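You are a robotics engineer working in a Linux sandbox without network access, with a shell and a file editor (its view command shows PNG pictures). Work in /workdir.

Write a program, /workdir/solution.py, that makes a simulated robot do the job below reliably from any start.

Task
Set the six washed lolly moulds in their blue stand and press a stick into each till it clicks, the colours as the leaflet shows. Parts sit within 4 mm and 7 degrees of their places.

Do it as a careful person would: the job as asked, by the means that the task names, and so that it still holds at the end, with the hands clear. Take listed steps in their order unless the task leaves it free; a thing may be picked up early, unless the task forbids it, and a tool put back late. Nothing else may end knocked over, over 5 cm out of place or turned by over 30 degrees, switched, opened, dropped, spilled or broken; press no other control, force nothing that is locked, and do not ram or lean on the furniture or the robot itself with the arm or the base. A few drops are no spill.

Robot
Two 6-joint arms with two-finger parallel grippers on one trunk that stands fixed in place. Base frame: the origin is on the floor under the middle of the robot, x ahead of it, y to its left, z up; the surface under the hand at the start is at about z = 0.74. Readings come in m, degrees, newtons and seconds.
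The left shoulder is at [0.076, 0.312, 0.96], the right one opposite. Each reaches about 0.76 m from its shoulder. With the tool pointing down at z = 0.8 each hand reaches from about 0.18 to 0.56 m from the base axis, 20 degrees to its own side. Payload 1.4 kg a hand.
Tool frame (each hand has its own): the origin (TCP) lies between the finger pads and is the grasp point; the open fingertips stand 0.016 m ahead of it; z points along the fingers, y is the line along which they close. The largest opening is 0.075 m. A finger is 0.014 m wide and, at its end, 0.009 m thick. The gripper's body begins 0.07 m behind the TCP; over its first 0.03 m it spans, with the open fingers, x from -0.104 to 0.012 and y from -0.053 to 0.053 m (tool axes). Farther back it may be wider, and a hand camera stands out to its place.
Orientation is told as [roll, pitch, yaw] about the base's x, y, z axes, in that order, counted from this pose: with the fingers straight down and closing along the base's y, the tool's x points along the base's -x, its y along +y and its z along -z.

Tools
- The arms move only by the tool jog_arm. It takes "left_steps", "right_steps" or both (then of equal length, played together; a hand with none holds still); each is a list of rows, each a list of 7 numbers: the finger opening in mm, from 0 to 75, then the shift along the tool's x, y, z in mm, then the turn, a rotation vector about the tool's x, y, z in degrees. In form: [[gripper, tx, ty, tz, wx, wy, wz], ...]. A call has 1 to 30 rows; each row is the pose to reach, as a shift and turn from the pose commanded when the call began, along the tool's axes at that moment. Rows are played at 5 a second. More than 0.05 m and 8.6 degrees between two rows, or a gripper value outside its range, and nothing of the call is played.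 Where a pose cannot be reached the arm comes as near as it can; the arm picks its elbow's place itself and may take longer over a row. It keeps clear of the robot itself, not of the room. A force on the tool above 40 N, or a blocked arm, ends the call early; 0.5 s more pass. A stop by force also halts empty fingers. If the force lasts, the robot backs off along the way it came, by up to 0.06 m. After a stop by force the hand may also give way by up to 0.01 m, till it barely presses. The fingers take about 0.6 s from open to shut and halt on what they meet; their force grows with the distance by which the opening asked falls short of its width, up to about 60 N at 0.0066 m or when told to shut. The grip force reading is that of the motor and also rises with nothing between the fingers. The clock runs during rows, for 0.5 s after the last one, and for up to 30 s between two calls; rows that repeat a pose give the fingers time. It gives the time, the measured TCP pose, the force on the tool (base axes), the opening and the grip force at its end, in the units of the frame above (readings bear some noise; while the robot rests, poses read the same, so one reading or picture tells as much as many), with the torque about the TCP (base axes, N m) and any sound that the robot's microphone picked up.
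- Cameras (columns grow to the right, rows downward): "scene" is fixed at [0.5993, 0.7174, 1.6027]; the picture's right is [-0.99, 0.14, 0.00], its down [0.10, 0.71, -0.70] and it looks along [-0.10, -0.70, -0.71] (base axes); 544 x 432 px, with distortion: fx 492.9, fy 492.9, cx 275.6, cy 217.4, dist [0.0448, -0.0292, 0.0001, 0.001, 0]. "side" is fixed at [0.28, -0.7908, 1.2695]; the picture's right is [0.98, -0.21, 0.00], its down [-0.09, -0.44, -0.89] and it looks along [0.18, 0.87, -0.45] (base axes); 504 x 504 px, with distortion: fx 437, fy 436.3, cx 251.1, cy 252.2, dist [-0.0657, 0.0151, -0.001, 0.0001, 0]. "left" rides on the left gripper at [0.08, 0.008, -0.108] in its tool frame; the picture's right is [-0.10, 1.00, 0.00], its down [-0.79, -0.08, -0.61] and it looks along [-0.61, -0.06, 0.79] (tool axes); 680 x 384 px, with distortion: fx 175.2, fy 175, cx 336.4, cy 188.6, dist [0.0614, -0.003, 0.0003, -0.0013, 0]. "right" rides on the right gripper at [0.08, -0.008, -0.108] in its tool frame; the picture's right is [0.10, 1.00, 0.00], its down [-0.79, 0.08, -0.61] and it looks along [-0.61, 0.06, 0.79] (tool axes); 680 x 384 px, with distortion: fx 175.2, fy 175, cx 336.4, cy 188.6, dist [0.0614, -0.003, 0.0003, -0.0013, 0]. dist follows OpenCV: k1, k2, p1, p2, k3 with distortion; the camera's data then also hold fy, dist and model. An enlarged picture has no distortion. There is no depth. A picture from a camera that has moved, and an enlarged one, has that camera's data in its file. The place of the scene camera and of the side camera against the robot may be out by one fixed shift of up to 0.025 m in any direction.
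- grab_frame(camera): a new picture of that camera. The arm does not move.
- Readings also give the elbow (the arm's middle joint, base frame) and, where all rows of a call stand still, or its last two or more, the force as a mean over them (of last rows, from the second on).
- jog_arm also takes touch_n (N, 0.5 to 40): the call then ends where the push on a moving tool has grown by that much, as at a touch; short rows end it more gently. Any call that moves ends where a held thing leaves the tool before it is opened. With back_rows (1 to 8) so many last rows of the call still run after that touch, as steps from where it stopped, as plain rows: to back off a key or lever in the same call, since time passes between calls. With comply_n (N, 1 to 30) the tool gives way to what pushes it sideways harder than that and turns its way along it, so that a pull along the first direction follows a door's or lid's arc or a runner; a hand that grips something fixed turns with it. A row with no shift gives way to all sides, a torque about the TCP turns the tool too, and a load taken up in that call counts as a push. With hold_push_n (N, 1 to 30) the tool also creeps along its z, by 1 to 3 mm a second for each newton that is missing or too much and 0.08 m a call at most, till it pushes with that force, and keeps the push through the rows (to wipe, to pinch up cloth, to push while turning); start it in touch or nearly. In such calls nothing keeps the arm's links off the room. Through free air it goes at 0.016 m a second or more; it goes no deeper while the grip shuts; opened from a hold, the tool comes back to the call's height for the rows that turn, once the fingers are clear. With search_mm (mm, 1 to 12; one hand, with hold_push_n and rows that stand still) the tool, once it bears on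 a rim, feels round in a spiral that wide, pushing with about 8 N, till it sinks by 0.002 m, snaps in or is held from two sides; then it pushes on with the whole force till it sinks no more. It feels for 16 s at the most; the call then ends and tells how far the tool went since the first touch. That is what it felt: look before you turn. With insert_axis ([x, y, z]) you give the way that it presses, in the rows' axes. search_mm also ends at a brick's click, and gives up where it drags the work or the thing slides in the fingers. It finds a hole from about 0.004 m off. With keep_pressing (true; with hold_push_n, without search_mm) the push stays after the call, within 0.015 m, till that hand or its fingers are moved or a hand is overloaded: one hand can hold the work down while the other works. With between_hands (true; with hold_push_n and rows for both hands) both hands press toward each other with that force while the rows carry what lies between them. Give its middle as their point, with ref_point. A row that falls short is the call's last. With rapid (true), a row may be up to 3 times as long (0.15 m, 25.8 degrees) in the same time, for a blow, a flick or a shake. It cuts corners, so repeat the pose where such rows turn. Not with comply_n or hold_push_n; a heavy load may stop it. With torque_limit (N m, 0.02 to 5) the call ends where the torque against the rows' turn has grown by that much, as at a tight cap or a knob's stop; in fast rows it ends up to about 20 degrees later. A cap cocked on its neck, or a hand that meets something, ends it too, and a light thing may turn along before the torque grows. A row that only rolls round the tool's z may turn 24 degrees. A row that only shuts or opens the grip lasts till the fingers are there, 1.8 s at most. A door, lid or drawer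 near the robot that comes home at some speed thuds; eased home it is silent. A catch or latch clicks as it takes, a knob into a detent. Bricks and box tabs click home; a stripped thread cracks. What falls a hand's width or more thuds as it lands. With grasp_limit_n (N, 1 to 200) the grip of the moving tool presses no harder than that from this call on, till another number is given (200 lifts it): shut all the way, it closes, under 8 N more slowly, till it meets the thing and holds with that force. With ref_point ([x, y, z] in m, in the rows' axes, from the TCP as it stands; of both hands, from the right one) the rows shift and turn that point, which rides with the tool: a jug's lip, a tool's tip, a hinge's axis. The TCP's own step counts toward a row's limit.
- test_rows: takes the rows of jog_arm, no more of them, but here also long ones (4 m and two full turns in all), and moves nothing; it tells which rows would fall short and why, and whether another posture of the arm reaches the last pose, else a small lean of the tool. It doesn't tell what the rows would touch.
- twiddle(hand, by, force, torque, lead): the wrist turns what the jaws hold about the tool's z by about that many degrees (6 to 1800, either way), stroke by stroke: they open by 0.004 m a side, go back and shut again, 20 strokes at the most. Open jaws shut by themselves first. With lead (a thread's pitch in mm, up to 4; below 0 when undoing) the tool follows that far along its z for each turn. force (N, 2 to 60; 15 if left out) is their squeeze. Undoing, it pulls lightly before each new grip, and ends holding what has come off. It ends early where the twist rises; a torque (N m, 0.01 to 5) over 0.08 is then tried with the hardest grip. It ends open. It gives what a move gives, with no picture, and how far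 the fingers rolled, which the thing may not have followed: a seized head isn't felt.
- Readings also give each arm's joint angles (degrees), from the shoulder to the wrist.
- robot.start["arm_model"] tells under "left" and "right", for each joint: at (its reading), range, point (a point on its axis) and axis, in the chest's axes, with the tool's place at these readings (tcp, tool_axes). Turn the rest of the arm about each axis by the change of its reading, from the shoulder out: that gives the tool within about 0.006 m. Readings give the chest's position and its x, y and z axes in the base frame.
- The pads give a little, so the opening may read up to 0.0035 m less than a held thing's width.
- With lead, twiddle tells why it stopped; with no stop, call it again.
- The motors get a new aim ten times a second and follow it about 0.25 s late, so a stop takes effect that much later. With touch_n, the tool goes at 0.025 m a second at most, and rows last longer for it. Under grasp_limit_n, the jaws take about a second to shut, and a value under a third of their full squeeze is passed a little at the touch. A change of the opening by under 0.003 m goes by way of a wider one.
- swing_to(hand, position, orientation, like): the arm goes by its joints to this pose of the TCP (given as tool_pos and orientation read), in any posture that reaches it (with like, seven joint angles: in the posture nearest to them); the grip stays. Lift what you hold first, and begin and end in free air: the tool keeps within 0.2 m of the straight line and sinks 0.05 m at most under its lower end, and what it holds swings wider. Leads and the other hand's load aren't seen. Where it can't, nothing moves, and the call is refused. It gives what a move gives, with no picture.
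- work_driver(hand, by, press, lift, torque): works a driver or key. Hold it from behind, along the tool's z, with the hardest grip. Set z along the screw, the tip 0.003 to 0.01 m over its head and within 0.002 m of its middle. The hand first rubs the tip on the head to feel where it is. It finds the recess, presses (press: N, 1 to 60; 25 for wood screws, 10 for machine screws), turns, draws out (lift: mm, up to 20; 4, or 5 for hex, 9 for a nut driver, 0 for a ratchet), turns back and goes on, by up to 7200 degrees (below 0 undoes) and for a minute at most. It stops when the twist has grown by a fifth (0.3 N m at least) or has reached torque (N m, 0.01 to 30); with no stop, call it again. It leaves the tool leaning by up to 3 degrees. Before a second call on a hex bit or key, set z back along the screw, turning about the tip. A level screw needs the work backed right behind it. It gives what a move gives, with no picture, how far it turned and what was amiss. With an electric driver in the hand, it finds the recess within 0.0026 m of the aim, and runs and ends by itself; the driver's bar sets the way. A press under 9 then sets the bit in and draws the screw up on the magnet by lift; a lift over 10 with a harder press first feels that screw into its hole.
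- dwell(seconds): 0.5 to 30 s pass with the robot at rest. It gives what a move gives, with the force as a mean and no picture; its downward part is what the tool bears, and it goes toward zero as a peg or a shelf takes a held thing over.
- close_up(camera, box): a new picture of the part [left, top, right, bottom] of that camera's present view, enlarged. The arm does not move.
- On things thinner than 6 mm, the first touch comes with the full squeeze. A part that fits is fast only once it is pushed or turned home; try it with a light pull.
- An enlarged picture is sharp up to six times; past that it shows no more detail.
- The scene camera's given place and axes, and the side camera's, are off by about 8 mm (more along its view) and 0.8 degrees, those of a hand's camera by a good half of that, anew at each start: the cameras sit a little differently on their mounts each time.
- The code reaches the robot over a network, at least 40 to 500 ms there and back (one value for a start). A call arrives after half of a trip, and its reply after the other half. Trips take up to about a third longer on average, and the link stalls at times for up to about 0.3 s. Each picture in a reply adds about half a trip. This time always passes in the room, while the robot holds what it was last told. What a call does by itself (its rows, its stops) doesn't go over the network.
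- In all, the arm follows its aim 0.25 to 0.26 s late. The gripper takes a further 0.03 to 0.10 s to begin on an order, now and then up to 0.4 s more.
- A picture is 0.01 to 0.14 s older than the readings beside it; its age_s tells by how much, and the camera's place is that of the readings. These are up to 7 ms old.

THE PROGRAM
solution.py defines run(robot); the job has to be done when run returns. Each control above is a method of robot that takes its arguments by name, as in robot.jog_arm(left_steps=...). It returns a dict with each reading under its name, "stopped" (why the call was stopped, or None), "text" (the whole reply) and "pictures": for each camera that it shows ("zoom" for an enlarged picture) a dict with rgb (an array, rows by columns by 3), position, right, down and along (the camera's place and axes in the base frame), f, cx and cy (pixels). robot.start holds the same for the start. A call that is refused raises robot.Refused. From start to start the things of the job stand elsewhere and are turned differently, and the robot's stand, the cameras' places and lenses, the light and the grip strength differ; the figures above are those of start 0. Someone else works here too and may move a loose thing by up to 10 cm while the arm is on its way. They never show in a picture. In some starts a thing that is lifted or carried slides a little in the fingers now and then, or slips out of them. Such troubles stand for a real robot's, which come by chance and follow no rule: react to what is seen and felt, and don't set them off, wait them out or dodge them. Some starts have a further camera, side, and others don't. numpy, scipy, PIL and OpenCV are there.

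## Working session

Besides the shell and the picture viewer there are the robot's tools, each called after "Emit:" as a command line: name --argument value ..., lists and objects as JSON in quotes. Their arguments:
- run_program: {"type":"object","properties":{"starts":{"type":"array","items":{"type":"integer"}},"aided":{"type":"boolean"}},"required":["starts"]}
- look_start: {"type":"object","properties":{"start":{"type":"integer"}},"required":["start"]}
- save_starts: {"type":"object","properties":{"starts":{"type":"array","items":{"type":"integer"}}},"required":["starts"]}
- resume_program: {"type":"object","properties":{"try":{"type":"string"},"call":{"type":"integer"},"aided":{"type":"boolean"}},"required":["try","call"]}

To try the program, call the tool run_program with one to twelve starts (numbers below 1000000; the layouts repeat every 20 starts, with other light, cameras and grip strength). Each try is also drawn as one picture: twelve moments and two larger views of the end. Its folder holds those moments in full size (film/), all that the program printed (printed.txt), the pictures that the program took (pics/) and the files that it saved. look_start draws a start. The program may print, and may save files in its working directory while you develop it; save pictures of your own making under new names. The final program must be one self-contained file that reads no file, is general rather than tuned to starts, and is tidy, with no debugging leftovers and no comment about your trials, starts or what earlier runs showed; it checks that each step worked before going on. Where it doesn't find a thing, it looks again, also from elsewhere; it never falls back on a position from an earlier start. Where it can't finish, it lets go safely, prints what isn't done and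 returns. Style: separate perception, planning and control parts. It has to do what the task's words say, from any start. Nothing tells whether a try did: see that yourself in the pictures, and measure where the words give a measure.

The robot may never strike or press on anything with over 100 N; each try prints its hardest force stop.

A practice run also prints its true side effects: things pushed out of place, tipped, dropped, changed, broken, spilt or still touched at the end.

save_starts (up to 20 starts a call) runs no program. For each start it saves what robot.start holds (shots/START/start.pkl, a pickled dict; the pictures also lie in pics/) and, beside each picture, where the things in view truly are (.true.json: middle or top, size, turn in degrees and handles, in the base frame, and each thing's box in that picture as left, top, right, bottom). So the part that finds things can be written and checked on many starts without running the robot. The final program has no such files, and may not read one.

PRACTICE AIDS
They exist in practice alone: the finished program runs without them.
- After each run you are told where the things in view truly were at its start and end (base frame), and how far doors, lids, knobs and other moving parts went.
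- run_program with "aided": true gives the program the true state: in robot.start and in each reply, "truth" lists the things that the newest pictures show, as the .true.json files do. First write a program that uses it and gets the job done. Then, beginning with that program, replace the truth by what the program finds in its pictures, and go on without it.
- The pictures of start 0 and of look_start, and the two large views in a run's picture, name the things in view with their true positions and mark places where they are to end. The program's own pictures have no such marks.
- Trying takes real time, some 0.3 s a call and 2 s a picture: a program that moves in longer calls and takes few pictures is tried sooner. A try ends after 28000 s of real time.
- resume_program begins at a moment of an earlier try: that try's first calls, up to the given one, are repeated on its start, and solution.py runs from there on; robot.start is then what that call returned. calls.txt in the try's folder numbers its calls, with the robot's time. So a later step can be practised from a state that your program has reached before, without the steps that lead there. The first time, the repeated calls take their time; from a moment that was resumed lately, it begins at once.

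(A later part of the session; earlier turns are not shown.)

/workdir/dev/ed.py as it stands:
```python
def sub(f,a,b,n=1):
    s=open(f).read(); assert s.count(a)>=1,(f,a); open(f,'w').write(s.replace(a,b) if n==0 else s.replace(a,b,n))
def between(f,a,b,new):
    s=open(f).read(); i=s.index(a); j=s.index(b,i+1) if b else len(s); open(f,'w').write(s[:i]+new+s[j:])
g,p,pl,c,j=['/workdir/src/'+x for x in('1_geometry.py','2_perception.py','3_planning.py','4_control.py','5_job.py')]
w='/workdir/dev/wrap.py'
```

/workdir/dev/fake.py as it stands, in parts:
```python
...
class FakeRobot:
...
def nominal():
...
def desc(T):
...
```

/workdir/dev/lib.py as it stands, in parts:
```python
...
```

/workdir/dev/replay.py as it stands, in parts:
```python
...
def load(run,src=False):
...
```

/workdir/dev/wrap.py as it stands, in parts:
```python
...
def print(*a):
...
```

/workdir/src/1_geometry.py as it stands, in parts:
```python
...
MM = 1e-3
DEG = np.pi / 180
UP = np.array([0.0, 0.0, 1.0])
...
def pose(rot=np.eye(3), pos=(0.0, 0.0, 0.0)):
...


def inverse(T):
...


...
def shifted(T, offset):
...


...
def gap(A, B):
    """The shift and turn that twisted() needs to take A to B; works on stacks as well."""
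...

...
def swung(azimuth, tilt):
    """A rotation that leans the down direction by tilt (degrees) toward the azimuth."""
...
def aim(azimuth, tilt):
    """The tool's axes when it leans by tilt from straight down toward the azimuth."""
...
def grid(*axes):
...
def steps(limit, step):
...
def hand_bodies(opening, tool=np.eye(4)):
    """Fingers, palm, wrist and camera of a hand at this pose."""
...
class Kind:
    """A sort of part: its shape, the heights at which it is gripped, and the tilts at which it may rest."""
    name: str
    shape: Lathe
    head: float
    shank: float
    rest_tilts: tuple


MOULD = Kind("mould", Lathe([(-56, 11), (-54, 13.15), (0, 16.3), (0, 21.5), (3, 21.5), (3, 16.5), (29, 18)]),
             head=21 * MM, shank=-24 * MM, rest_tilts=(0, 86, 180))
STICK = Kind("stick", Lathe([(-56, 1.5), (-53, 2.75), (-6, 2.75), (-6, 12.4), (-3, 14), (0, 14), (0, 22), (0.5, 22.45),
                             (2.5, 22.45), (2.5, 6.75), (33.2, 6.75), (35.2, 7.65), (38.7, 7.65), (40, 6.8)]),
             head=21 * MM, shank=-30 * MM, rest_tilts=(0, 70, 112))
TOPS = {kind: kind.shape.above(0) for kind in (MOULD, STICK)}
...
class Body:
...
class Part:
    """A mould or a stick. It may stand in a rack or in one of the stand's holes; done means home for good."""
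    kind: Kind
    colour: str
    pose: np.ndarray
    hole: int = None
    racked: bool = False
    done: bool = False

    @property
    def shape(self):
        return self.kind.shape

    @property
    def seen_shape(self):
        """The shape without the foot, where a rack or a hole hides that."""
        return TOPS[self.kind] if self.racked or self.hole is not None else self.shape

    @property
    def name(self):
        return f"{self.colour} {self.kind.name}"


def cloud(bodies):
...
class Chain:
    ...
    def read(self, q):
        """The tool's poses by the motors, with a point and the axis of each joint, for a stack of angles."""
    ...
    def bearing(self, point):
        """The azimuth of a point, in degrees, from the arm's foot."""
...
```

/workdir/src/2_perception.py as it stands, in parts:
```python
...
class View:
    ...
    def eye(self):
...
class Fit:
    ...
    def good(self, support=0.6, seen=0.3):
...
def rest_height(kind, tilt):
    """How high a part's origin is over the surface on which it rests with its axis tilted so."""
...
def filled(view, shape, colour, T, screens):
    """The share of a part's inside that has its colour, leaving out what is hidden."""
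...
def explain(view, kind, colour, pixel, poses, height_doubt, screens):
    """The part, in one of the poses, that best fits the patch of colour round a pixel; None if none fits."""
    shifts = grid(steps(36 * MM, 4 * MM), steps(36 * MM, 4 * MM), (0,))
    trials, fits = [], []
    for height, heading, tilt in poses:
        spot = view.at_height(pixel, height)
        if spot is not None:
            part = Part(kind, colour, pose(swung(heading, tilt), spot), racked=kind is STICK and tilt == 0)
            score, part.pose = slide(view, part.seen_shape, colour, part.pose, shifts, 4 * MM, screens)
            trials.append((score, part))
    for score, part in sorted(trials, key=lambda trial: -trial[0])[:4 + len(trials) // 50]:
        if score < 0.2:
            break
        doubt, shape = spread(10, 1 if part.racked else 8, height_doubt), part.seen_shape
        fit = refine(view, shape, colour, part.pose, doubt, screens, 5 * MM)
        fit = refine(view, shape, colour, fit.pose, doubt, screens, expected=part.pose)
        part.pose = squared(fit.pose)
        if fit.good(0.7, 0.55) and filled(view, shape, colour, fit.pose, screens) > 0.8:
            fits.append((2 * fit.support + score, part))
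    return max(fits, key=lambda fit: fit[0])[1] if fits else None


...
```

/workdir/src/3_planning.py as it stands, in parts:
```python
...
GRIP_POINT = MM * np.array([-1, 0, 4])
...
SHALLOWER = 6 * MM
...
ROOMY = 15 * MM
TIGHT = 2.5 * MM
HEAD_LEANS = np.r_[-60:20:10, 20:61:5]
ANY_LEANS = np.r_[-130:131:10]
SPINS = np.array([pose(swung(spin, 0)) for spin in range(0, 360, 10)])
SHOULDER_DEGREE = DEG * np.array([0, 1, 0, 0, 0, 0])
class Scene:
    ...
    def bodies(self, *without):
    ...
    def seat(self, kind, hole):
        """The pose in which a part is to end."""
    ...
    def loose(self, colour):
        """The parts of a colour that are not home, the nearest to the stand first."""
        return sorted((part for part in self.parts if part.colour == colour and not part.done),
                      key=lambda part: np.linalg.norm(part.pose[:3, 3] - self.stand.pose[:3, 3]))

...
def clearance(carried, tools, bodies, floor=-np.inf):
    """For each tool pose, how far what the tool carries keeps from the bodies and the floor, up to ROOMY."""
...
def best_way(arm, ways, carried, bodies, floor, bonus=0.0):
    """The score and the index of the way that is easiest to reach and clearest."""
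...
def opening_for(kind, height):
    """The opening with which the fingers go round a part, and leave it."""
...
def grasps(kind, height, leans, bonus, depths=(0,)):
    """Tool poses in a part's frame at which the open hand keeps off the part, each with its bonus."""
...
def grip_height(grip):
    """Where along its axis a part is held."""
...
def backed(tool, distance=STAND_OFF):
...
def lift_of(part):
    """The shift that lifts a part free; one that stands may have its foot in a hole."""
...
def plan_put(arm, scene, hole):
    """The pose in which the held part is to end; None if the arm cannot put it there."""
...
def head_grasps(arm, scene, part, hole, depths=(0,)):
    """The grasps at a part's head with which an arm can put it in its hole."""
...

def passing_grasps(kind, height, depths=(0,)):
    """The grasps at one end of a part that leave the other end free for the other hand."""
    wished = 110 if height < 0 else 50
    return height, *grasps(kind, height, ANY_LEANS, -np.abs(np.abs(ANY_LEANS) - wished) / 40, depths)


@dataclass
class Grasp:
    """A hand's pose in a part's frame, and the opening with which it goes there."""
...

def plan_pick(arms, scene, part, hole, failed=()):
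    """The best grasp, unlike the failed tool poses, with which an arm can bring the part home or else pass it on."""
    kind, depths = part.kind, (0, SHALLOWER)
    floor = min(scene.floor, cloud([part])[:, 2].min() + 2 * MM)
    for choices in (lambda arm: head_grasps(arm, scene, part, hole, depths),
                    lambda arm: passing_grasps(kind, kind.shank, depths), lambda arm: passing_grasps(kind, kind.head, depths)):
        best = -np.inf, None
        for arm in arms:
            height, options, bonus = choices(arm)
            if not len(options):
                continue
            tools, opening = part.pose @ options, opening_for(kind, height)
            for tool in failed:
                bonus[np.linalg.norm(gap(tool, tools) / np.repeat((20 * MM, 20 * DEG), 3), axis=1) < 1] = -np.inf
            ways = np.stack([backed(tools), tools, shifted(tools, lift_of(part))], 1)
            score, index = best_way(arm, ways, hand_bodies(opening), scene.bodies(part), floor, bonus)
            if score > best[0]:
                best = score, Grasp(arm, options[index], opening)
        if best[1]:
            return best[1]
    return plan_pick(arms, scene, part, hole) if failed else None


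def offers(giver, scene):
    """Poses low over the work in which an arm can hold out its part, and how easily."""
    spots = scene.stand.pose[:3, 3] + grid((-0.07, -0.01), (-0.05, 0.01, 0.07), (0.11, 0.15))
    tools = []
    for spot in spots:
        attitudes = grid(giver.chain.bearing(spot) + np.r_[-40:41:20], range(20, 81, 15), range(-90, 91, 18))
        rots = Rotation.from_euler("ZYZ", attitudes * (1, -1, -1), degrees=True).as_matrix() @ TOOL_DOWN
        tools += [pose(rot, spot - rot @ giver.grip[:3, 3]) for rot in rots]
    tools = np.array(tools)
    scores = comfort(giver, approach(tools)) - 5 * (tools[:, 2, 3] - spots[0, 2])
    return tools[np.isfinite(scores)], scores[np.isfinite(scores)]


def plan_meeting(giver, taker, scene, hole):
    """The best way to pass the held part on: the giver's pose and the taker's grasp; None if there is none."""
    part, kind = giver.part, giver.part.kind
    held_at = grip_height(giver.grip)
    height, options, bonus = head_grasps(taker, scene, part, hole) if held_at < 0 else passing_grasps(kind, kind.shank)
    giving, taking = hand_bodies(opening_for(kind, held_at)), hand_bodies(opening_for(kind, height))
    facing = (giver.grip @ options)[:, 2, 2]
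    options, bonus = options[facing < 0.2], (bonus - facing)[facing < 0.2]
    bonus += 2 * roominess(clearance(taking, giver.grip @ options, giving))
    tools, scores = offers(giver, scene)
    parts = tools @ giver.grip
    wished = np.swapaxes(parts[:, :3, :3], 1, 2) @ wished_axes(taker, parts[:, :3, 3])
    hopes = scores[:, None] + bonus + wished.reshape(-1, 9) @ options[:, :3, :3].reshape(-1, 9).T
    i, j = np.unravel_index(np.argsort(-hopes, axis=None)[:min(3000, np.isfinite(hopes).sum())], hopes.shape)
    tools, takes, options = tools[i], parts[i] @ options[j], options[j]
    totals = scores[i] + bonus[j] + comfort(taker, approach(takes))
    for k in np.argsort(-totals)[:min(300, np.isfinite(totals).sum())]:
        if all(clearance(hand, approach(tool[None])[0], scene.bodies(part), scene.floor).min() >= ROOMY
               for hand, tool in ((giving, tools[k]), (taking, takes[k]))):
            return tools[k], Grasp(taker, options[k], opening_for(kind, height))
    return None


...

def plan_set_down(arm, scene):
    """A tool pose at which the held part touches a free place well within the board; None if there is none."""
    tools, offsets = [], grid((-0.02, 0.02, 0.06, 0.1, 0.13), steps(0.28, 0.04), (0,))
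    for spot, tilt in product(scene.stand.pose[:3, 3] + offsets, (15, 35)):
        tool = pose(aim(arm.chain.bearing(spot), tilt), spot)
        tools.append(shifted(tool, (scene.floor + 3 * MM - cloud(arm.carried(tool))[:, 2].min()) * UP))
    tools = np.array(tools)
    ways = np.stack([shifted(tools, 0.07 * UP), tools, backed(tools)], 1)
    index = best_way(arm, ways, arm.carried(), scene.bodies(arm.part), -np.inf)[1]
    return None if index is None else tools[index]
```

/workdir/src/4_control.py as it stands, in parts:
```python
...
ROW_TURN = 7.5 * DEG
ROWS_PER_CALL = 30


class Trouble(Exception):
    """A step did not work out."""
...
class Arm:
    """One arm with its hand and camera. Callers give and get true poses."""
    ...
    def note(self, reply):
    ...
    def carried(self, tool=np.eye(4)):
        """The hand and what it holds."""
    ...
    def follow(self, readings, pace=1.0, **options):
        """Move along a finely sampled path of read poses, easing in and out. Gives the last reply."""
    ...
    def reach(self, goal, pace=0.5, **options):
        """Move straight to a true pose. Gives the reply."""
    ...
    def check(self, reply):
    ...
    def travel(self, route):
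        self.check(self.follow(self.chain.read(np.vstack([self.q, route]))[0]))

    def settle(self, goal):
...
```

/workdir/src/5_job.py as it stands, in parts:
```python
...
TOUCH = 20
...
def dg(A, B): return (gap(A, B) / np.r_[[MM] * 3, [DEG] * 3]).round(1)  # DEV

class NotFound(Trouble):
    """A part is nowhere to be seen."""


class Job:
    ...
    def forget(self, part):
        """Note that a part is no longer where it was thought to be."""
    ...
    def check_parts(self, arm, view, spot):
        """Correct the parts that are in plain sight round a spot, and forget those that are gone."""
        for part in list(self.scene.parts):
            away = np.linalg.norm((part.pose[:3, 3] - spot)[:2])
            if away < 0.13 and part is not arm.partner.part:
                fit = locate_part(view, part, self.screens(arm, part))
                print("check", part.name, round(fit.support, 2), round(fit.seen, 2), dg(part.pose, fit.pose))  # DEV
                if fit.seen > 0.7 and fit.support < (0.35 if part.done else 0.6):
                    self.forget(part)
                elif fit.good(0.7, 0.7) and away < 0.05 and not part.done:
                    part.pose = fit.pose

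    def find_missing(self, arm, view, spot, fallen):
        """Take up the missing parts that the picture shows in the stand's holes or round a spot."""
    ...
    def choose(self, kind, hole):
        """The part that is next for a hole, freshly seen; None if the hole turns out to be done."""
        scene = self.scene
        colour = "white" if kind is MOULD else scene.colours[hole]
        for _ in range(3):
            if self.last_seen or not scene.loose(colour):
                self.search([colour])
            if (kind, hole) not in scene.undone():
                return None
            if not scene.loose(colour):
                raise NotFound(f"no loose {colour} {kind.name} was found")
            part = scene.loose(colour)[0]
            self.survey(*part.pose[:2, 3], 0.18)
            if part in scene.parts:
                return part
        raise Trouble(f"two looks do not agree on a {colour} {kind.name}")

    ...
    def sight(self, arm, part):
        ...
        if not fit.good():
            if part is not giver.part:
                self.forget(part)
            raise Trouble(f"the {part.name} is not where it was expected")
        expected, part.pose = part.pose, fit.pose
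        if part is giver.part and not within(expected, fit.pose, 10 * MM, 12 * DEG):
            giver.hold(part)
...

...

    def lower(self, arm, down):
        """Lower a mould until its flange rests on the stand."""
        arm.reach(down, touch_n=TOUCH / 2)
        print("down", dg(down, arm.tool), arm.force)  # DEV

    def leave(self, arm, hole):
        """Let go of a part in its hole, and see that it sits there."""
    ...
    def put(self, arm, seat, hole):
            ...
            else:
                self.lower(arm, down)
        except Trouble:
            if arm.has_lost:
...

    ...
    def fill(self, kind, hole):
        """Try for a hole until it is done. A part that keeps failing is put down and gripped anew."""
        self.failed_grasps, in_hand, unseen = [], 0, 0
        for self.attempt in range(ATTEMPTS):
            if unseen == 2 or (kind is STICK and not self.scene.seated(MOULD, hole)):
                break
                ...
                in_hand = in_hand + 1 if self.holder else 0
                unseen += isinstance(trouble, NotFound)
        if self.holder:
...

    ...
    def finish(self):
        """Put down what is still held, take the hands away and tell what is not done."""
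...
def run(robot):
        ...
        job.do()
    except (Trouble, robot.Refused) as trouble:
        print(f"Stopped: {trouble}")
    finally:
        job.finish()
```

```bash
cd /workdir && cat > /tmp/a.py <<'E'
exec(open('dev/fake.py').read().split("if __name__")[0])
st=pickle.load(open('shots/0/start.pkl','rb')); arms=[Arm(FakeRobot(st),h) for h in('left','right')]; sc=nominal()
kind=MOULD if sys.argv[1]=='m' else STICK
if kind is STICK:
    sc.parts=[p for p in sc.parts if p.kind is STICK]+[Part(MOULD,'white',sc.seat(MOULD,h),h,done=True) for h in range(6)]
for height in (kind.shank,kind.shank-.014,kind.head):
  for a in arms:
    out=''
    for lean in range(-160,181,20):
        part=Part(kind,'x',np.eye(4)); a.part=part; a.grip=inverse(pose(aim(0,lean),height*UP)@pose(pos=-GRIP_POINT))
        ok=clearance(hand_bodies(opening_for(kind,height)),inverse(a.grip)[None],[Body(kind.shape,np.eye(4))])[0]>1.5e-3
        m=ok and plan_meeting(a,arms[a is arms[0]],sc,1)
        out+=f" {lean}:{'-' if not ok else 'Y' if m else 'n'}"
        a.part=None
    print(kind.name,round(height*1000),a.side,out,flush=True)
E
(dev/py /tmp/a.py m > /tmp/m.txt &  dev/py /tmp/a.py s > /tmp/s.txt; wait); cat /tmp/m.txt /tmp/s.txt
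```

```text
mould -24 left  -160:Y -140:n -120:n -100:Y -80:Y -60:Y -40:Y -20:n 0:n 20:n 40:n 60:n 80:Y 100:Y 120:Y 140:Y 160:Y 180:Y
mould -24 right  -160:Y -140:n -120:n -100:Y -80:Y -60:Y -40:Y -20:n 0:n 20:n 40:n 60:n 80:Y 100:Y 120:Y 140:Y 160:Y 180:Y
mould -38 left  -160:Y -140:n -120:n -100:Y -80:Y -60:Y -40:Y -20:n 0:n 20:n 40:n 60:n 80:Y 100:Y 120:Y 140:Y 160:Y 180:Y
mould -38 right  -160:Y -140:n -120:n -100:Y -80:Y -60:Y -40:Y -20:n 0:n 20:n 40:n 60:n 80:Y 100:Y 120:Y 140:Y 160:Y 180:Y
mould 21 left  -160:- -140:n -120:n -100:Y -80:Y -60:Y -40:Y -20:Y 0:Y 20:Y 40:Y 60:Y 80:Y 100:Y 120:Y 140:Y 160:- 180:-
mould 21 right  -160:- -140:n -120:n -100:Y -80:Y -60:Y -40:Y -20:Y 0:Y 20:Y 40:Y 60:Y 80:Y 100:Y 120:Y 140:Y 160:- 180:-
stick -30 left  -160:n -140:n -120:n -100:Y -80:Y -60:Y -40:- -20:- 0:- 20:- 40:- 60:- 80:- 100:Y 120:Y 140:Y 160:Y 180:Y
stick -30 right  -160:Y -140:n -120:n -100:Y -80:Y -60:Y -40:- -20:- 0:- 20:- 40:- 60:- 80:- 100:Y 120:Y 140:Y 160:Y 180:Y
stick -44 left  -160:n -140:n -120:n -100:Y -80:Y -60:Y -40:Y -20:- 0:- 20:- 40:- 60:- 80:Y 100:Y 120:Y 140:Y 160:Y 180:Y
stick -44 right  -160:Y -140:n -120:n -100:Y -80:Y -60:Y -40:Y -20:- 0:- 20:- 40:- 60:- 80:Y 100:Y 120:Y 140:Y 160:Y 180:Y
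stick 21 left  -160:- -140:- -120:- -100:- -80:- -60:Y -40:Y -20:Y 0:Y 20:Y 40:Y 60:Y 80:Y 100:Y 120:- 140:- 160:- 180:-
stick 21 right  -160:- -140:- -120:- -100:- -80:- -60:Y -40:Y -20:Y 0:Y 20:Y 40:Y 60:Y 80:Y 100:Y 120:- 140:- 160:- 180:-
```

```bash
cd /workdir && PYTHONPATH=dev python3 - <<'E'
from ed import *
# geometry
sub(g,"    shank: float\n","    shanks: tuple\n")
sub(g,"shank=-24 * MM,","shanks=(-24 * MM, -45 * MM),")
sub(g,"shank=-30 * MM,","shanks=(-30 * MM, -45 * MM),")
sub(g,'''    done: bool = False

''','''    done: bool = False
    setbacks: int = 0

''')
# perception
sub(p,"if fit.good(0.7, 0.55) and filled(","if fit.good(0.8, 0.55) and filled(")
# planning
sub(pl,"ANY_LEANS = np.r_[-130:131:10]\n","PASSING_LEANS = {\"head\": np.r_[-100:141:10], \"shank\": np.r_[-100:-49:10, 80:181:10]}\n")
sub(pl,'''        """The parts of a colour that are not home, the nearest to the stand first."""
        return sorted((part for part in self.parts if part.colour == colour and not part.done),
                      key=lambda part: np.linalg.norm(part.pose[:3, 3] - self.stand.pose[:3, 3]))''','''        """The parts of a colour that are not home: the least troublesome and nearest to the stand first."""
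        return sorted((part for part in self.parts if part.colour == colour and not part.done),
                      key=lambda part: (part.setbacks, np.linalg.norm(part.pose[:3, 3] - self.stand.pose[:3, 3])))''')
between(pl,"def passing_grasps(","@dataclass",'''def passing_grasps(kind, height, depths=(0,)):
    """The grasps at one end of a part that leave the other end free for the other hand."""
    leans, wished = (SHANK_LEANS, 110) if height < 0 else (PASSING_LEANS, 50)
    off_centre = abs(height - kind.shanks[0]) / (20 * MM) if height < 0 else 0
    return height, *grasps(kind, height, leans, -np.abs(np.abs(leans) - wished) / 40 - off_centre, depths)


''')
sub(pl,"PASSING_LEANS = {\"head\": np.r_[-100:141:10], \"shank\": np.r_[-100:-49:10, 80:181:10]}\n","PASSING_LEANS = np.r_[-100:141:10]\nSHANK_LEANS = np.r_[-100:-49:10, 80:181:10]\n")
between(pl,"def plan_pick(","def offers(",'''def likeness_to(failed, tools):
    """A penalty for each tool pose that grips where a failed one did, and more if it also leans the same way."""
    penalty = np.zeros(len(tools))
    for tool in failed:
        shift, tilt = np.linalg.norm(gap(tool, tools).reshape(-1, 2, 3), axis=2).T
        penalty += (shift < 12 * MM) * (2 + 2 * (tilt < 20 * DEG))
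    return penalty


def plan_pick(arms, scene, part, hole, failed=()):
    """The best grasp with which an arm can bring the part home or else pass it on; None if there is none."""
    kind, depths = part.kind, (0, SHALLOWER)
    floor = min(scene.floor, cloud([part])[:, 2].min() + 2 * MM)
    best = -np.inf, None
    for arm in arms:
        choices = [(0, head_grasps(arm, scene, part, hole, depths))]
        choices += [(PASS_COST * (1 + (height > 0)), passing_grasps(kind, height, depths))
                    for height in kind.shanks + (kind.head,)]
        for cost, (height, options, bonus) in choices:
            if len(options) and bonus.max() + 2 - cost > best[0]:
                tools, opening = part.pose @ options, opening_for(kind, height)
                ways = np.stack([backed(tools), tools, shifted(tools, lift_of(part))], 1)
                score, index = best_way(arm, ways, hand_bodies(opening), scene.bodies(part), floor,
                                        bonus - cost - likeness_to(failed, tools))
                if score > best[0]:
                    best = score, Grasp(arm, options[index], opening)
    return best[1]


''')
sub(pl,"TIGHT = 2.5 * MM\n","TIGHT = 2.5 * MM\nPASS_COST = 3\n")
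sub(pl,"passing_grasps(kind, kind.shank)","passing_grasps(kind, kind.shanks[0])")
between(pl,"def plan_set_down(",None,'''def plan_set_down(arm, scene):
    """A tool pose at which the held part, as level as may be, touches a free place of the board; or None."""
    tools, offsets = [], grid((-0.02, 0.02, 0.06, 0.1), steps(0.28, 0.04), (0,))
    for spot, tilt in product(scene.stand.pose[:3, 3] + offsets, (15, 35, 55)):
        tool = pose(aim(arm.chain.bearing(spot), tilt), spot)
        tools.append(shifted(tool, (scene.floor + 3 * MM - cloud(arm.carried(tool))[:, 2].min()) * UP))
    tools = np.array(tools)
    ways = np.stack([shifted(tools, 0.07 * UP), tools, backed(tools)], 1)
    index = best_way(arm, ways, arm.carried(), scene.bodies(arm.part), -np.inf, -np.abs(tools @ arm.grip)[:, 2, 2])[1]
    return None if index is None else tools[index]
''')
# control
sub(c,'''        self.check(self.follow(self.chain.read(np.vstack([self.q, route]))[0]))
''','''        """Move along a route of joint angles. A nearly straight arm takes longer to come to rest than it reads."""
        self.check(self.follow(self.chain.read(np.vstack([self.q, route]))[0]))
        if self.q[2] < STRAIGHT_ELBOW:
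            self.note(self.robot.dwell(seconds=1.5))
''')
sub(c,"ROWS_PER_CALL = 30\n","ROWS_PER_CALL = 30\nSTRAIGHT_ELBOW = 45 * DEG\n")
# job
sub(j,'''class NotFound(Trouble):
    """A part is nowhere to be seen."""''','''class Unavailable(Trouble):
    """A part is nowhere to be seen, or no hand can get at it."""''')
sub(j,"raise NotFound(","raise Unavailable(")
sub(j,'''            self.forget(part)
            raise Trouble(f"no hand can get at the {part.name}")''','''            part.setbacks += 1
            raise Unavailable(f"no hand can get at the {part.name}")''')
sub(j,"in_hand, unseen = [], 0, 0","in_hand, unavailable = [], 0, 0")
sub(j,"if unseen == 2 or","if unavailable == 3 or")
sub(j,"unseen += isinstance(trouble, NotFound)","unavailable += isinstance(trouble, Unavailable)")
sub(j,'''            if part is not giver.part:
                self.forget(part)
            raise Trouble''','''            if part is not giver.part:
                self.forget(part)
                self.find_missing(arm, view, part.pose[:3, 3], fallen=True)
            raise Trouble''')
sub(j,'''    except (Trouble, robot.Refused) as trouble:
        print(f"Stopped: {trouble}")
    finally:
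        job.finish()''','''    except Exception as trouble:
        print(_tb.format_exc())  # DEV
        print(f"Stopped: {trouble}")
    job.finish()''')
sub(j,'''    def lower(self, arm, down):
        """Lower a mould until its flange rests on the stand."""
        arm.reach(down, touch_n=TOUCH / 2)
        print("down", dg(down, arm.tool), arm.force)  # DEV

''','')
sub(j,'''                self.lower(arm, down)
''','''                arm.reach(down, touch_n=TOUCH / 2)
                print("down", dg(down, arm.tool), arm.force)  # DEV
''')
E
sed -i 's/likeness_to/repetition/g' src/3_planning.py; dev/py dev/fake.py
```

```text
white mould 2 left p=[0.4   0.175 0.775] az=-0 tilt=20 roll=-0 t 1.5
   meet p=[0.412 0.016 0.905] az=-80 tilt=80 roll=-0 | axis [ 0.09 -0.49  0.87] | p=[ 0.417 -0.014  0.946] az=95 tilt=55 roll=6 t 2.7 [0.015]
   put p=[ 0.519 -0.079  0.84 ] az=30 tilt=25 roll=-0 0.0
white mould 1 left p=[0.57  0.175 0.775] az=-0 tilt=20 roll=-0 t 1.7
   meet p=[0.412 0.016 0.905] az=-80 tilt=80 roll=-0 | axis [ 0.09 -0.49  0.87] | p=[ 0.417 -0.014  0.945] az=100 tilt=60 roll=-0 t 1.5 [0.015]
   put p=[ 0.519 -0.012  0.84 ] az=40 tilt=30 roll=-0 0.0
white mould 0 left p=[0.4   0.25  0.775] az=-0 tilt=20 roll=-0 t 1.7
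   meet p=[0.412 0.016 0.905] az=-80 tilt=80 roll=-0 | axis [ 0.09 -0.49  0.87] | p=[ 0.417 -0.014  0.945] az=100 tilt=65 roll=-0 t 1.5 [0.015]
   put p=[0.519 0.056 0.84 ] az=40 tilt=35 roll=0 0.0
white mould 5 left p=[0.57  0.25  0.775] az=-0 tilt=20 roll=-0 t 1.7
   meet p=[0.412 0.016 0.905] az=-80 tilt=80 roll=-0 | axis [ 0.09 -0.49  0.87] | p=[ 0.417 -0.014  0.946] az=95 tilt=55 roll=6 t 2.4 [0.015]
   put p=[ 0.447 -0.079  0.84 ] az=20 tilt=25 roll=0 0.0
white mould 4 left p=[0.4   0.325 0.775] az=-0 tilt=20 roll=-0 t 1.8
   meet p=[0.412 0.016 0.905] az=-80 tilt=80 roll=-0 | axis [ 0.09 -0.49  0.87] | p=[ 0.417 -0.014  0.946] az=95 tilt=55 roll=6 t 1.7 [0.015]
   put p=[ 0.447 -0.011  0.84 ] az=20 tilt=25 roll=0 0.0
white mould 3 left p=[0.57  0.325 0.775] az=-0 tilt=20 roll=-0 t 1.7
   meet p=[0.412 0.016 0.905] az=-80 tilt=80 roll=-0 | axis [ 0.09 -0.49  0.87] | p=[ 0.417 -0.014  0.946] az=95 tilt=55 roll=6 t 1.8 [0.015]
   put p=[0.447 0.057 0.84 ] az=20 tilt=25 roll=0 0.0
purple stick 2 right p=[ 0.482 -0.31   0.835] az=0 tilt=25 roll=0 t 2.7
   put p=[ 0.519 -0.08   0.869] az=40 tilt=25 roll=0 0.1
yellow stick 1 right p=[ 0.402 -0.21   0.835] az=0 tilt=30 roll=0 t 1.9
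   put p=[ 0.519 -0.012  0.869] az=40 tilt=30 roll=-0 0.1
red stick 0 right p=[ 0.402 -0.309  0.834] az=-20 tilt=35 roll=0 t 1.8
   put p=[0.519 0.056 0.869] az=40 tilt=35 roll=-0 0.0
orange stick 5 right p=[ 0.483 -0.211  0.835] az=20 tilt=25 roll=0 t 2.2
   put p=[ 0.447 -0.079  0.869] az=30 tilt=25 roll=0 0.1
pink stick 4 right p=[ 0.563 -0.311  0.835] az=20 tilt=25 roll=0 t 3.2
   put p=[ 0.447 -0.011  0.869] az=30 tilt=25 roll=0 0.1
green stick 3 right p=[ 0.563 -0.211  0.835] az=20 tilt=25 roll=0 t 4.1
   put p=[0.447 0.057 0.869] az=30 tilt=25 roll=0 0.1
```

```bash
cd /workdir && cat > dev/fake2.py <<'E'
exec(open('dev/fake.py').read().split("if __name__")[0])
st=pickle.load(open('shots/0/start.pkl','rb')); arms=[Arm(FakeRobot(st),h) for h in('left','right')]; sc=nominal()
kind=MOULD if sys.argv[1]=='m' else STICK; rng=np.random.default_rng(1)
if kind is STICK: sc.parts=[p for p in sc.parts if p.kind is STICK][1:]+[Part(MOULD,'white',sc.seat(MOULD,h),h,done=True) for h in range(6)]
else: sc.parts=sc.parts[2:]
n=0
while n<int(sys.argv[2]):
    tilt=112 if kind is STICK else rng.choice([86,86,86,180])
    x,y=rng.uniform(.34,.67),rng.uniform(-.3,.3); h=rng.uniform(0,360)
    part=Part(kind,'x',pose(swung(h,tilt),(x,y,.75+rest_height(kind,tilt))))
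    room=clearance([Body(kind.shape,np.eye(4))],part.pose[None],sc.bodies())[0]
    if room<0: continue
    n+=1; t=time.time(); sc.parts.append(part); g=plan_pick(arms,sc,part,1); out=f"{x:.2f} {y:.2f} head={(h+180)%360:.0f} t={tilt} room {room*1000:.0f}: "
    if not g: out+='NONE'
    else:
        a=g.arm; a.part,a.grip=part,inverse(g.tool); out+=f"{a.side} h={grip_height(a.grip)*1000:.0f} {desc(part.pose@g.tool).split('] ')[1]}"
        for k in range(3):
            if plan_put(a,sc,1) is not None: out+=' put'; break
            b=arms[a is arms[0]]; m=plan_meeting(a,b,sc,1)
            if not m: out+=' NOPASS'; break
            a.part=None; a=b; a.part,a.grip=part,inverse(m[1].tool); out+=' pass'
        a.part=None
    sc.parts.remove(part); print(out,round(time.time()-t),flush=True)
E
(dev/py dev/fake2.py m 45 > /tmp/m.txt &  dev/py dev/fake2.py s 45 > /tmp/s.txt; wait); paste /tmp/m.txt /tmp/s.txt | column -t -s$'\t'
```

```text
bash: column: command not found
```

```bash
cd /workdir && cat /tmp/m.txt /tmp/s.txt
```

```text
0.65 -0.21 head=162 t=86 room 15: right h=21 az=-18 tilt=26 roll=0 pass pass put 12
0.66 0.01 head=222 t=86 room 15: NONE 7
0.35 0.02 head=345 t=180 room 15: right h=-24 az=-15 tilt=50 roll=-180 pass put 3
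0.36 0.08 head=127 t=180 room 15: left h=-24 az=27 tilt=40 roll=-180 pass put 4
0.43 0.20 head=3 t=86 room 15: left h=-24 az=3 tilt=24 roll=-0 pass put 4
0.60 -0.19 head=209 t=180 room 0: NONE 5
0.62 -0.13 head=257 t=86 room 15: right h=21 az=59 tilt=28 roll=-22 pass pass put 12
0.50 0.24 head=332 t=180 room 15: left h=-24 az=-88 tilt=40 roll=-180 pass put 3
0.42 0.16 head=256 t=180 room 15: left h=-24 az=-84 tilt=40 roll=-180 pass put 3
0.36 0.20 head=239 t=180 room 15: left h=-24 az=39 tilt=50 roll=180 pass put 5
0.63 0.08 head=112 t=86 room 15: left h=21 az=-68 tilt=36 roll=0 pass pass put 8
0.59 0.12 head=226 t=180 room 13: left h=-24 az=-84 tilt=30 roll=180 pass put 4
0.64 0.11 head=0 t=180 room 15: NONE 4
0.51 0.17 head=286 t=86 room 12: left h=-24 az=-74 tilt=24 roll=-0 pass put 4
0.42 0.20 head=320 t=86 room 15: left h=-24 az=-40 tilt=24 roll=-0 pass put 3
0.67 0.15 head=310 t=180 room 15: NONE 3
0.35 -0.00 head=170 t=86 room 8: right h=21 az=-10 tilt=41 roll=-180 put 1
0.43 0.15 head=339 t=86 room 15: left h=-24 az=-21 tilt=24 roll=-0 pass put 4
0.64 -0.29 head=289 t=86 room 15: right h=-26 az=-49 tilt=26 roll=23 pass put 9
0.67 -0.14 head=126 t=86 room 15: right h=22 az=18 tilt=21 roll=-105 put 7
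0.61 0.08 head=311 t=86 room 8: NONE 5
0.43 0.17 head=270 t=86 room 15: left h=-24 az=-90 tilt=24 roll=-0 pass put 4
0.66 0.02 head=99 t=86 room 15: left h=25 az=-57 tilt=40 roll=32 pass pass put 7
0.65 -0.21 head=4 t=86 room 7: NONE 7
0.58 -0.13 head=228 t=86 room 2: NONE 9
0.36 -0.20 head=249 t=86 room 5: right h=26 az=52 tilt=49 roll=-27 put 4
0.60 0.10 head=124 t=86 room 15: left h=-45 az=-56 tilt=36 roll=-0 pass put 7
0.35 -0.23 head=310 t=86 room 9: left h=-24 az=-50 tilt=34 roll=-0 pass put 5
0.37 0.06 head=274 t=180 room 15: left h=-24 az=24 tilt=50 roll=180 pass put 3
0.35 -0.25 head=258 t=86 room 9: right h=21 az=63 tilt=32 roll=161 put 4
0.49 0.23 head=294 t=86 room 15: left h=-24 az=-66 tilt=24 roll=-0 pass put 4
0.35 0.20 head=202 t=86 room 15: left h=21 az=22 tilt=41 roll=-180 put 1
0.37 0.08 head=42 t=180 room 15: right h=-24 az=-18 tilt=40 roll=-180 pass put 4
0.35 0.18 head=103 t=86 room 15: left h=21 az=-77 tilt=26 roll=-180 put 1
0.35 -0.26 head=167 t=180 room 15: right h=-24 az=-43 tilt=50 roll=180 pass put 4
0.65 -0.09 head=92 t=86 room 15: right h=21 az=9 tilt=30 roll=98 pass pass put 10
0.36 -0.07 head=22 t=180 room 15: right h=-24 az=-28 tilt=40 roll=-180 pass put 3
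0.54 -0.15 head=324 t=180 room 11: right h=-24 az=34 tilt=0 roll=110 pass put 6
0.36 -0.17 head=230 t=180 room 11: right h=-24 az=-30 tilt=50 roll=180 pass put 3
0.34 -0.08 head=201 t=86 room 14: left h=21 az=21 tilt=41 roll=-180 put 1
0.55 -0.27 head=205 t=180 room 3: right h=-24 az=-125 tilt=0 roll=150 pass put 6
0.38 0.18 head=119 t=86 room 15: left h=21 az=-61 tilt=46 roll=-0 put 1
0.64 0.01 head=289 t=180 room 15: NONE 3
0.36 0.20 head=113 t=86 room 15: left h=21 az=-67 tilt=41 roll=-180 put 1
0.61 -0.09 head=160 t=86 room 15: NONE 7
0.51 0.27 head=232 t=112 room 15: left h=-30 az=12 tilt=15 roll=-37 pass put 7
0.65 -0.11 head=332 t=112 room 15: right h=-30 az=40 tilt=28 roll=81 pass put 8
0.61 -0.05 head=18 t=112 room 4: right h=-30 az=70 tilt=38 roll=74 pass put 14
0.35 0.15 head=14 t=112 room 15: left h=-30 az=-79 tilt=19 roll=-100 pass put 4
0.45 0.17 head=289 t=112 room 15: left h=-30 az=22 tilt=19 roll=100 pass put 4
0.66 0.13 head=15 t=112 room 15: left h=-30 az=-54 tilt=37 roll=-87 pass put 7
0.60 0.07 head=150 t=112 room 1: left h=-30 az=-67 tilt=51 roll=-36 pass put 6
0.35 0.02 head=345 t=112 room 15: left h=-30 az=-61 tilt=12 roll=-51 pass put 4
0.36 0.08 head=127 t=112 room 15: right h=-30 az=41 tilt=37 roll=-100 pass put 5
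0.39 0.19 head=66 t=112 room 15: left h=-30 az=-26 tilt=19 roll=-100 pass put 4
0.60 -0.19 head=109 t=112 room 0: NONE 11
0.62 0.23 head=350 t=112 room 15: left h=-30 az=-10 tilt=18 roll=-0 pass put 4
0.58 0.20 head=281 t=112 room 15: left h=-30 az=14 tilt=19 roll=100 pass put 4
0.66 -0.21 head=354 t=112 room 15: right h=-30 az=41 tilt=31 roll=64 pass put 9
0.64 -0.05 head=32 t=112 room 15: right h=-45 az=65 tilt=37 roll=51 pass put 11
0.35 0.10 head=151 t=112 room 15: right h=-30 az=51 tilt=10 roll=-104 pass put 4
0.61 0.23 head=58 t=112 room 15: left h=-30 az=-35 tilt=19 roll=-100 pass put 4
0.42 0.16 head=256 t=112 room 15: left h=-30 az=-11 tilt=19 roll=100 pass put 4
0.61 -0.26 head=117 t=112 room 5: NONE 7
0.34 -0.14 head=332 t=112 room 15: right h=-30 az=64 tilt=19 roll=100 pass put 4
0.37 0.08 head=317 t=112 room 4: left h=-30 az=45 tilt=28 roll=99 pass put 4
0.58 0.09 head=335 t=112 room 1: NONE 10
0.63 0.08 head=112 t=112 room 15: left h=-30 az=-54 tilt=43 roll=14 pass put 7
0.67 -0.15 head=272 t=112 room 15: right h=-30 az=35 tilt=37 roll=-51 pass put 5
0.36 -0.15 head=95 t=112 room 9: right h=-30 az=2 tilt=19 roll=-100 pass put 4
0.53 0.20 head=82 t=112 room 15: left h=-30 az=-11 tilt=19 roll=-100 pass put 5
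0.66 0.16 head=105 t=112 room 15: left h=-30 az=4 tilt=40 roll=68 pass put 4
0.51 0.17 head=286 t=112 room 15: left h=-30 az=106 tilt=2 roll=-180 pass put 5
0.59 0.02 head=234 t=112 room 7: left h=-46 az=-19 tilt=31 roll=-64 pass put 11
0.66 -0.06 head=286 t=112 room 15: right h=-30 az=34 tilt=31 roll=116 pass put 6
0.62 -0.23 head=84 t=112 room 7: right h=-30 az=61 tilt=20 roll=-28 pass put 7
0.62 -0.07 head=171 t=112 room 15: right h=-30 az=63 tilt=53 roll=62 pass put 7
0.41 0.29 head=93 t=112 room 15: left h=-30 az=1 tilt=19 roll=-100 pass put 4
0.50 0.28 head=283 t=112 room 15: left h=-30 az=15 tilt=19 roll=100 pass put 4
0.59 -0.03 head=255 t=112 room 6: NONE 10
0.64 -0.29 head=289 t=112 room 15: right h=-45 az=-32 tilt=25 roll=49 pass put 7
0.67 -0.14 head=126 t=112 room 15: right h=-30 az=25 tilt=40 roll=68 pass put 5
0.54 0.18 head=47 t=112 room 15: left h=-30 az=-46 tilt=19 roll=-100 pass put 6
0.46 0.16 head=190 t=112 room 15: left h=-30 az=-31 tilt=15 roll=-37 pass put 4
0.38 -0.17 head=22 t=112 room 9: right h=-30 az=-70 tilt=19 roll=-100 pass put 5
0.47 0.17 head=38 t=112 room 15: left h=-30 az=-55 tilt=19 roll=-100 pass put 5
0.62 0.14 head=37 t=112 room 15: left h=-30 az=-52 tilt=28 roll=-99 pass put 6
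0.43 0.17 head=270 t=112 room 15: left h=-30 az=3 tilt=19 roll=100 pass put 5
0.36 0.28 head=14 t=112 room 15: left h=-30 az=-86 tilt=10 roll=-104 pass put 4
0.35 -0.19 head=63 t=112 room 8: right h=-30 az=-30 tilt=19 roll=-100 pass put 4
```

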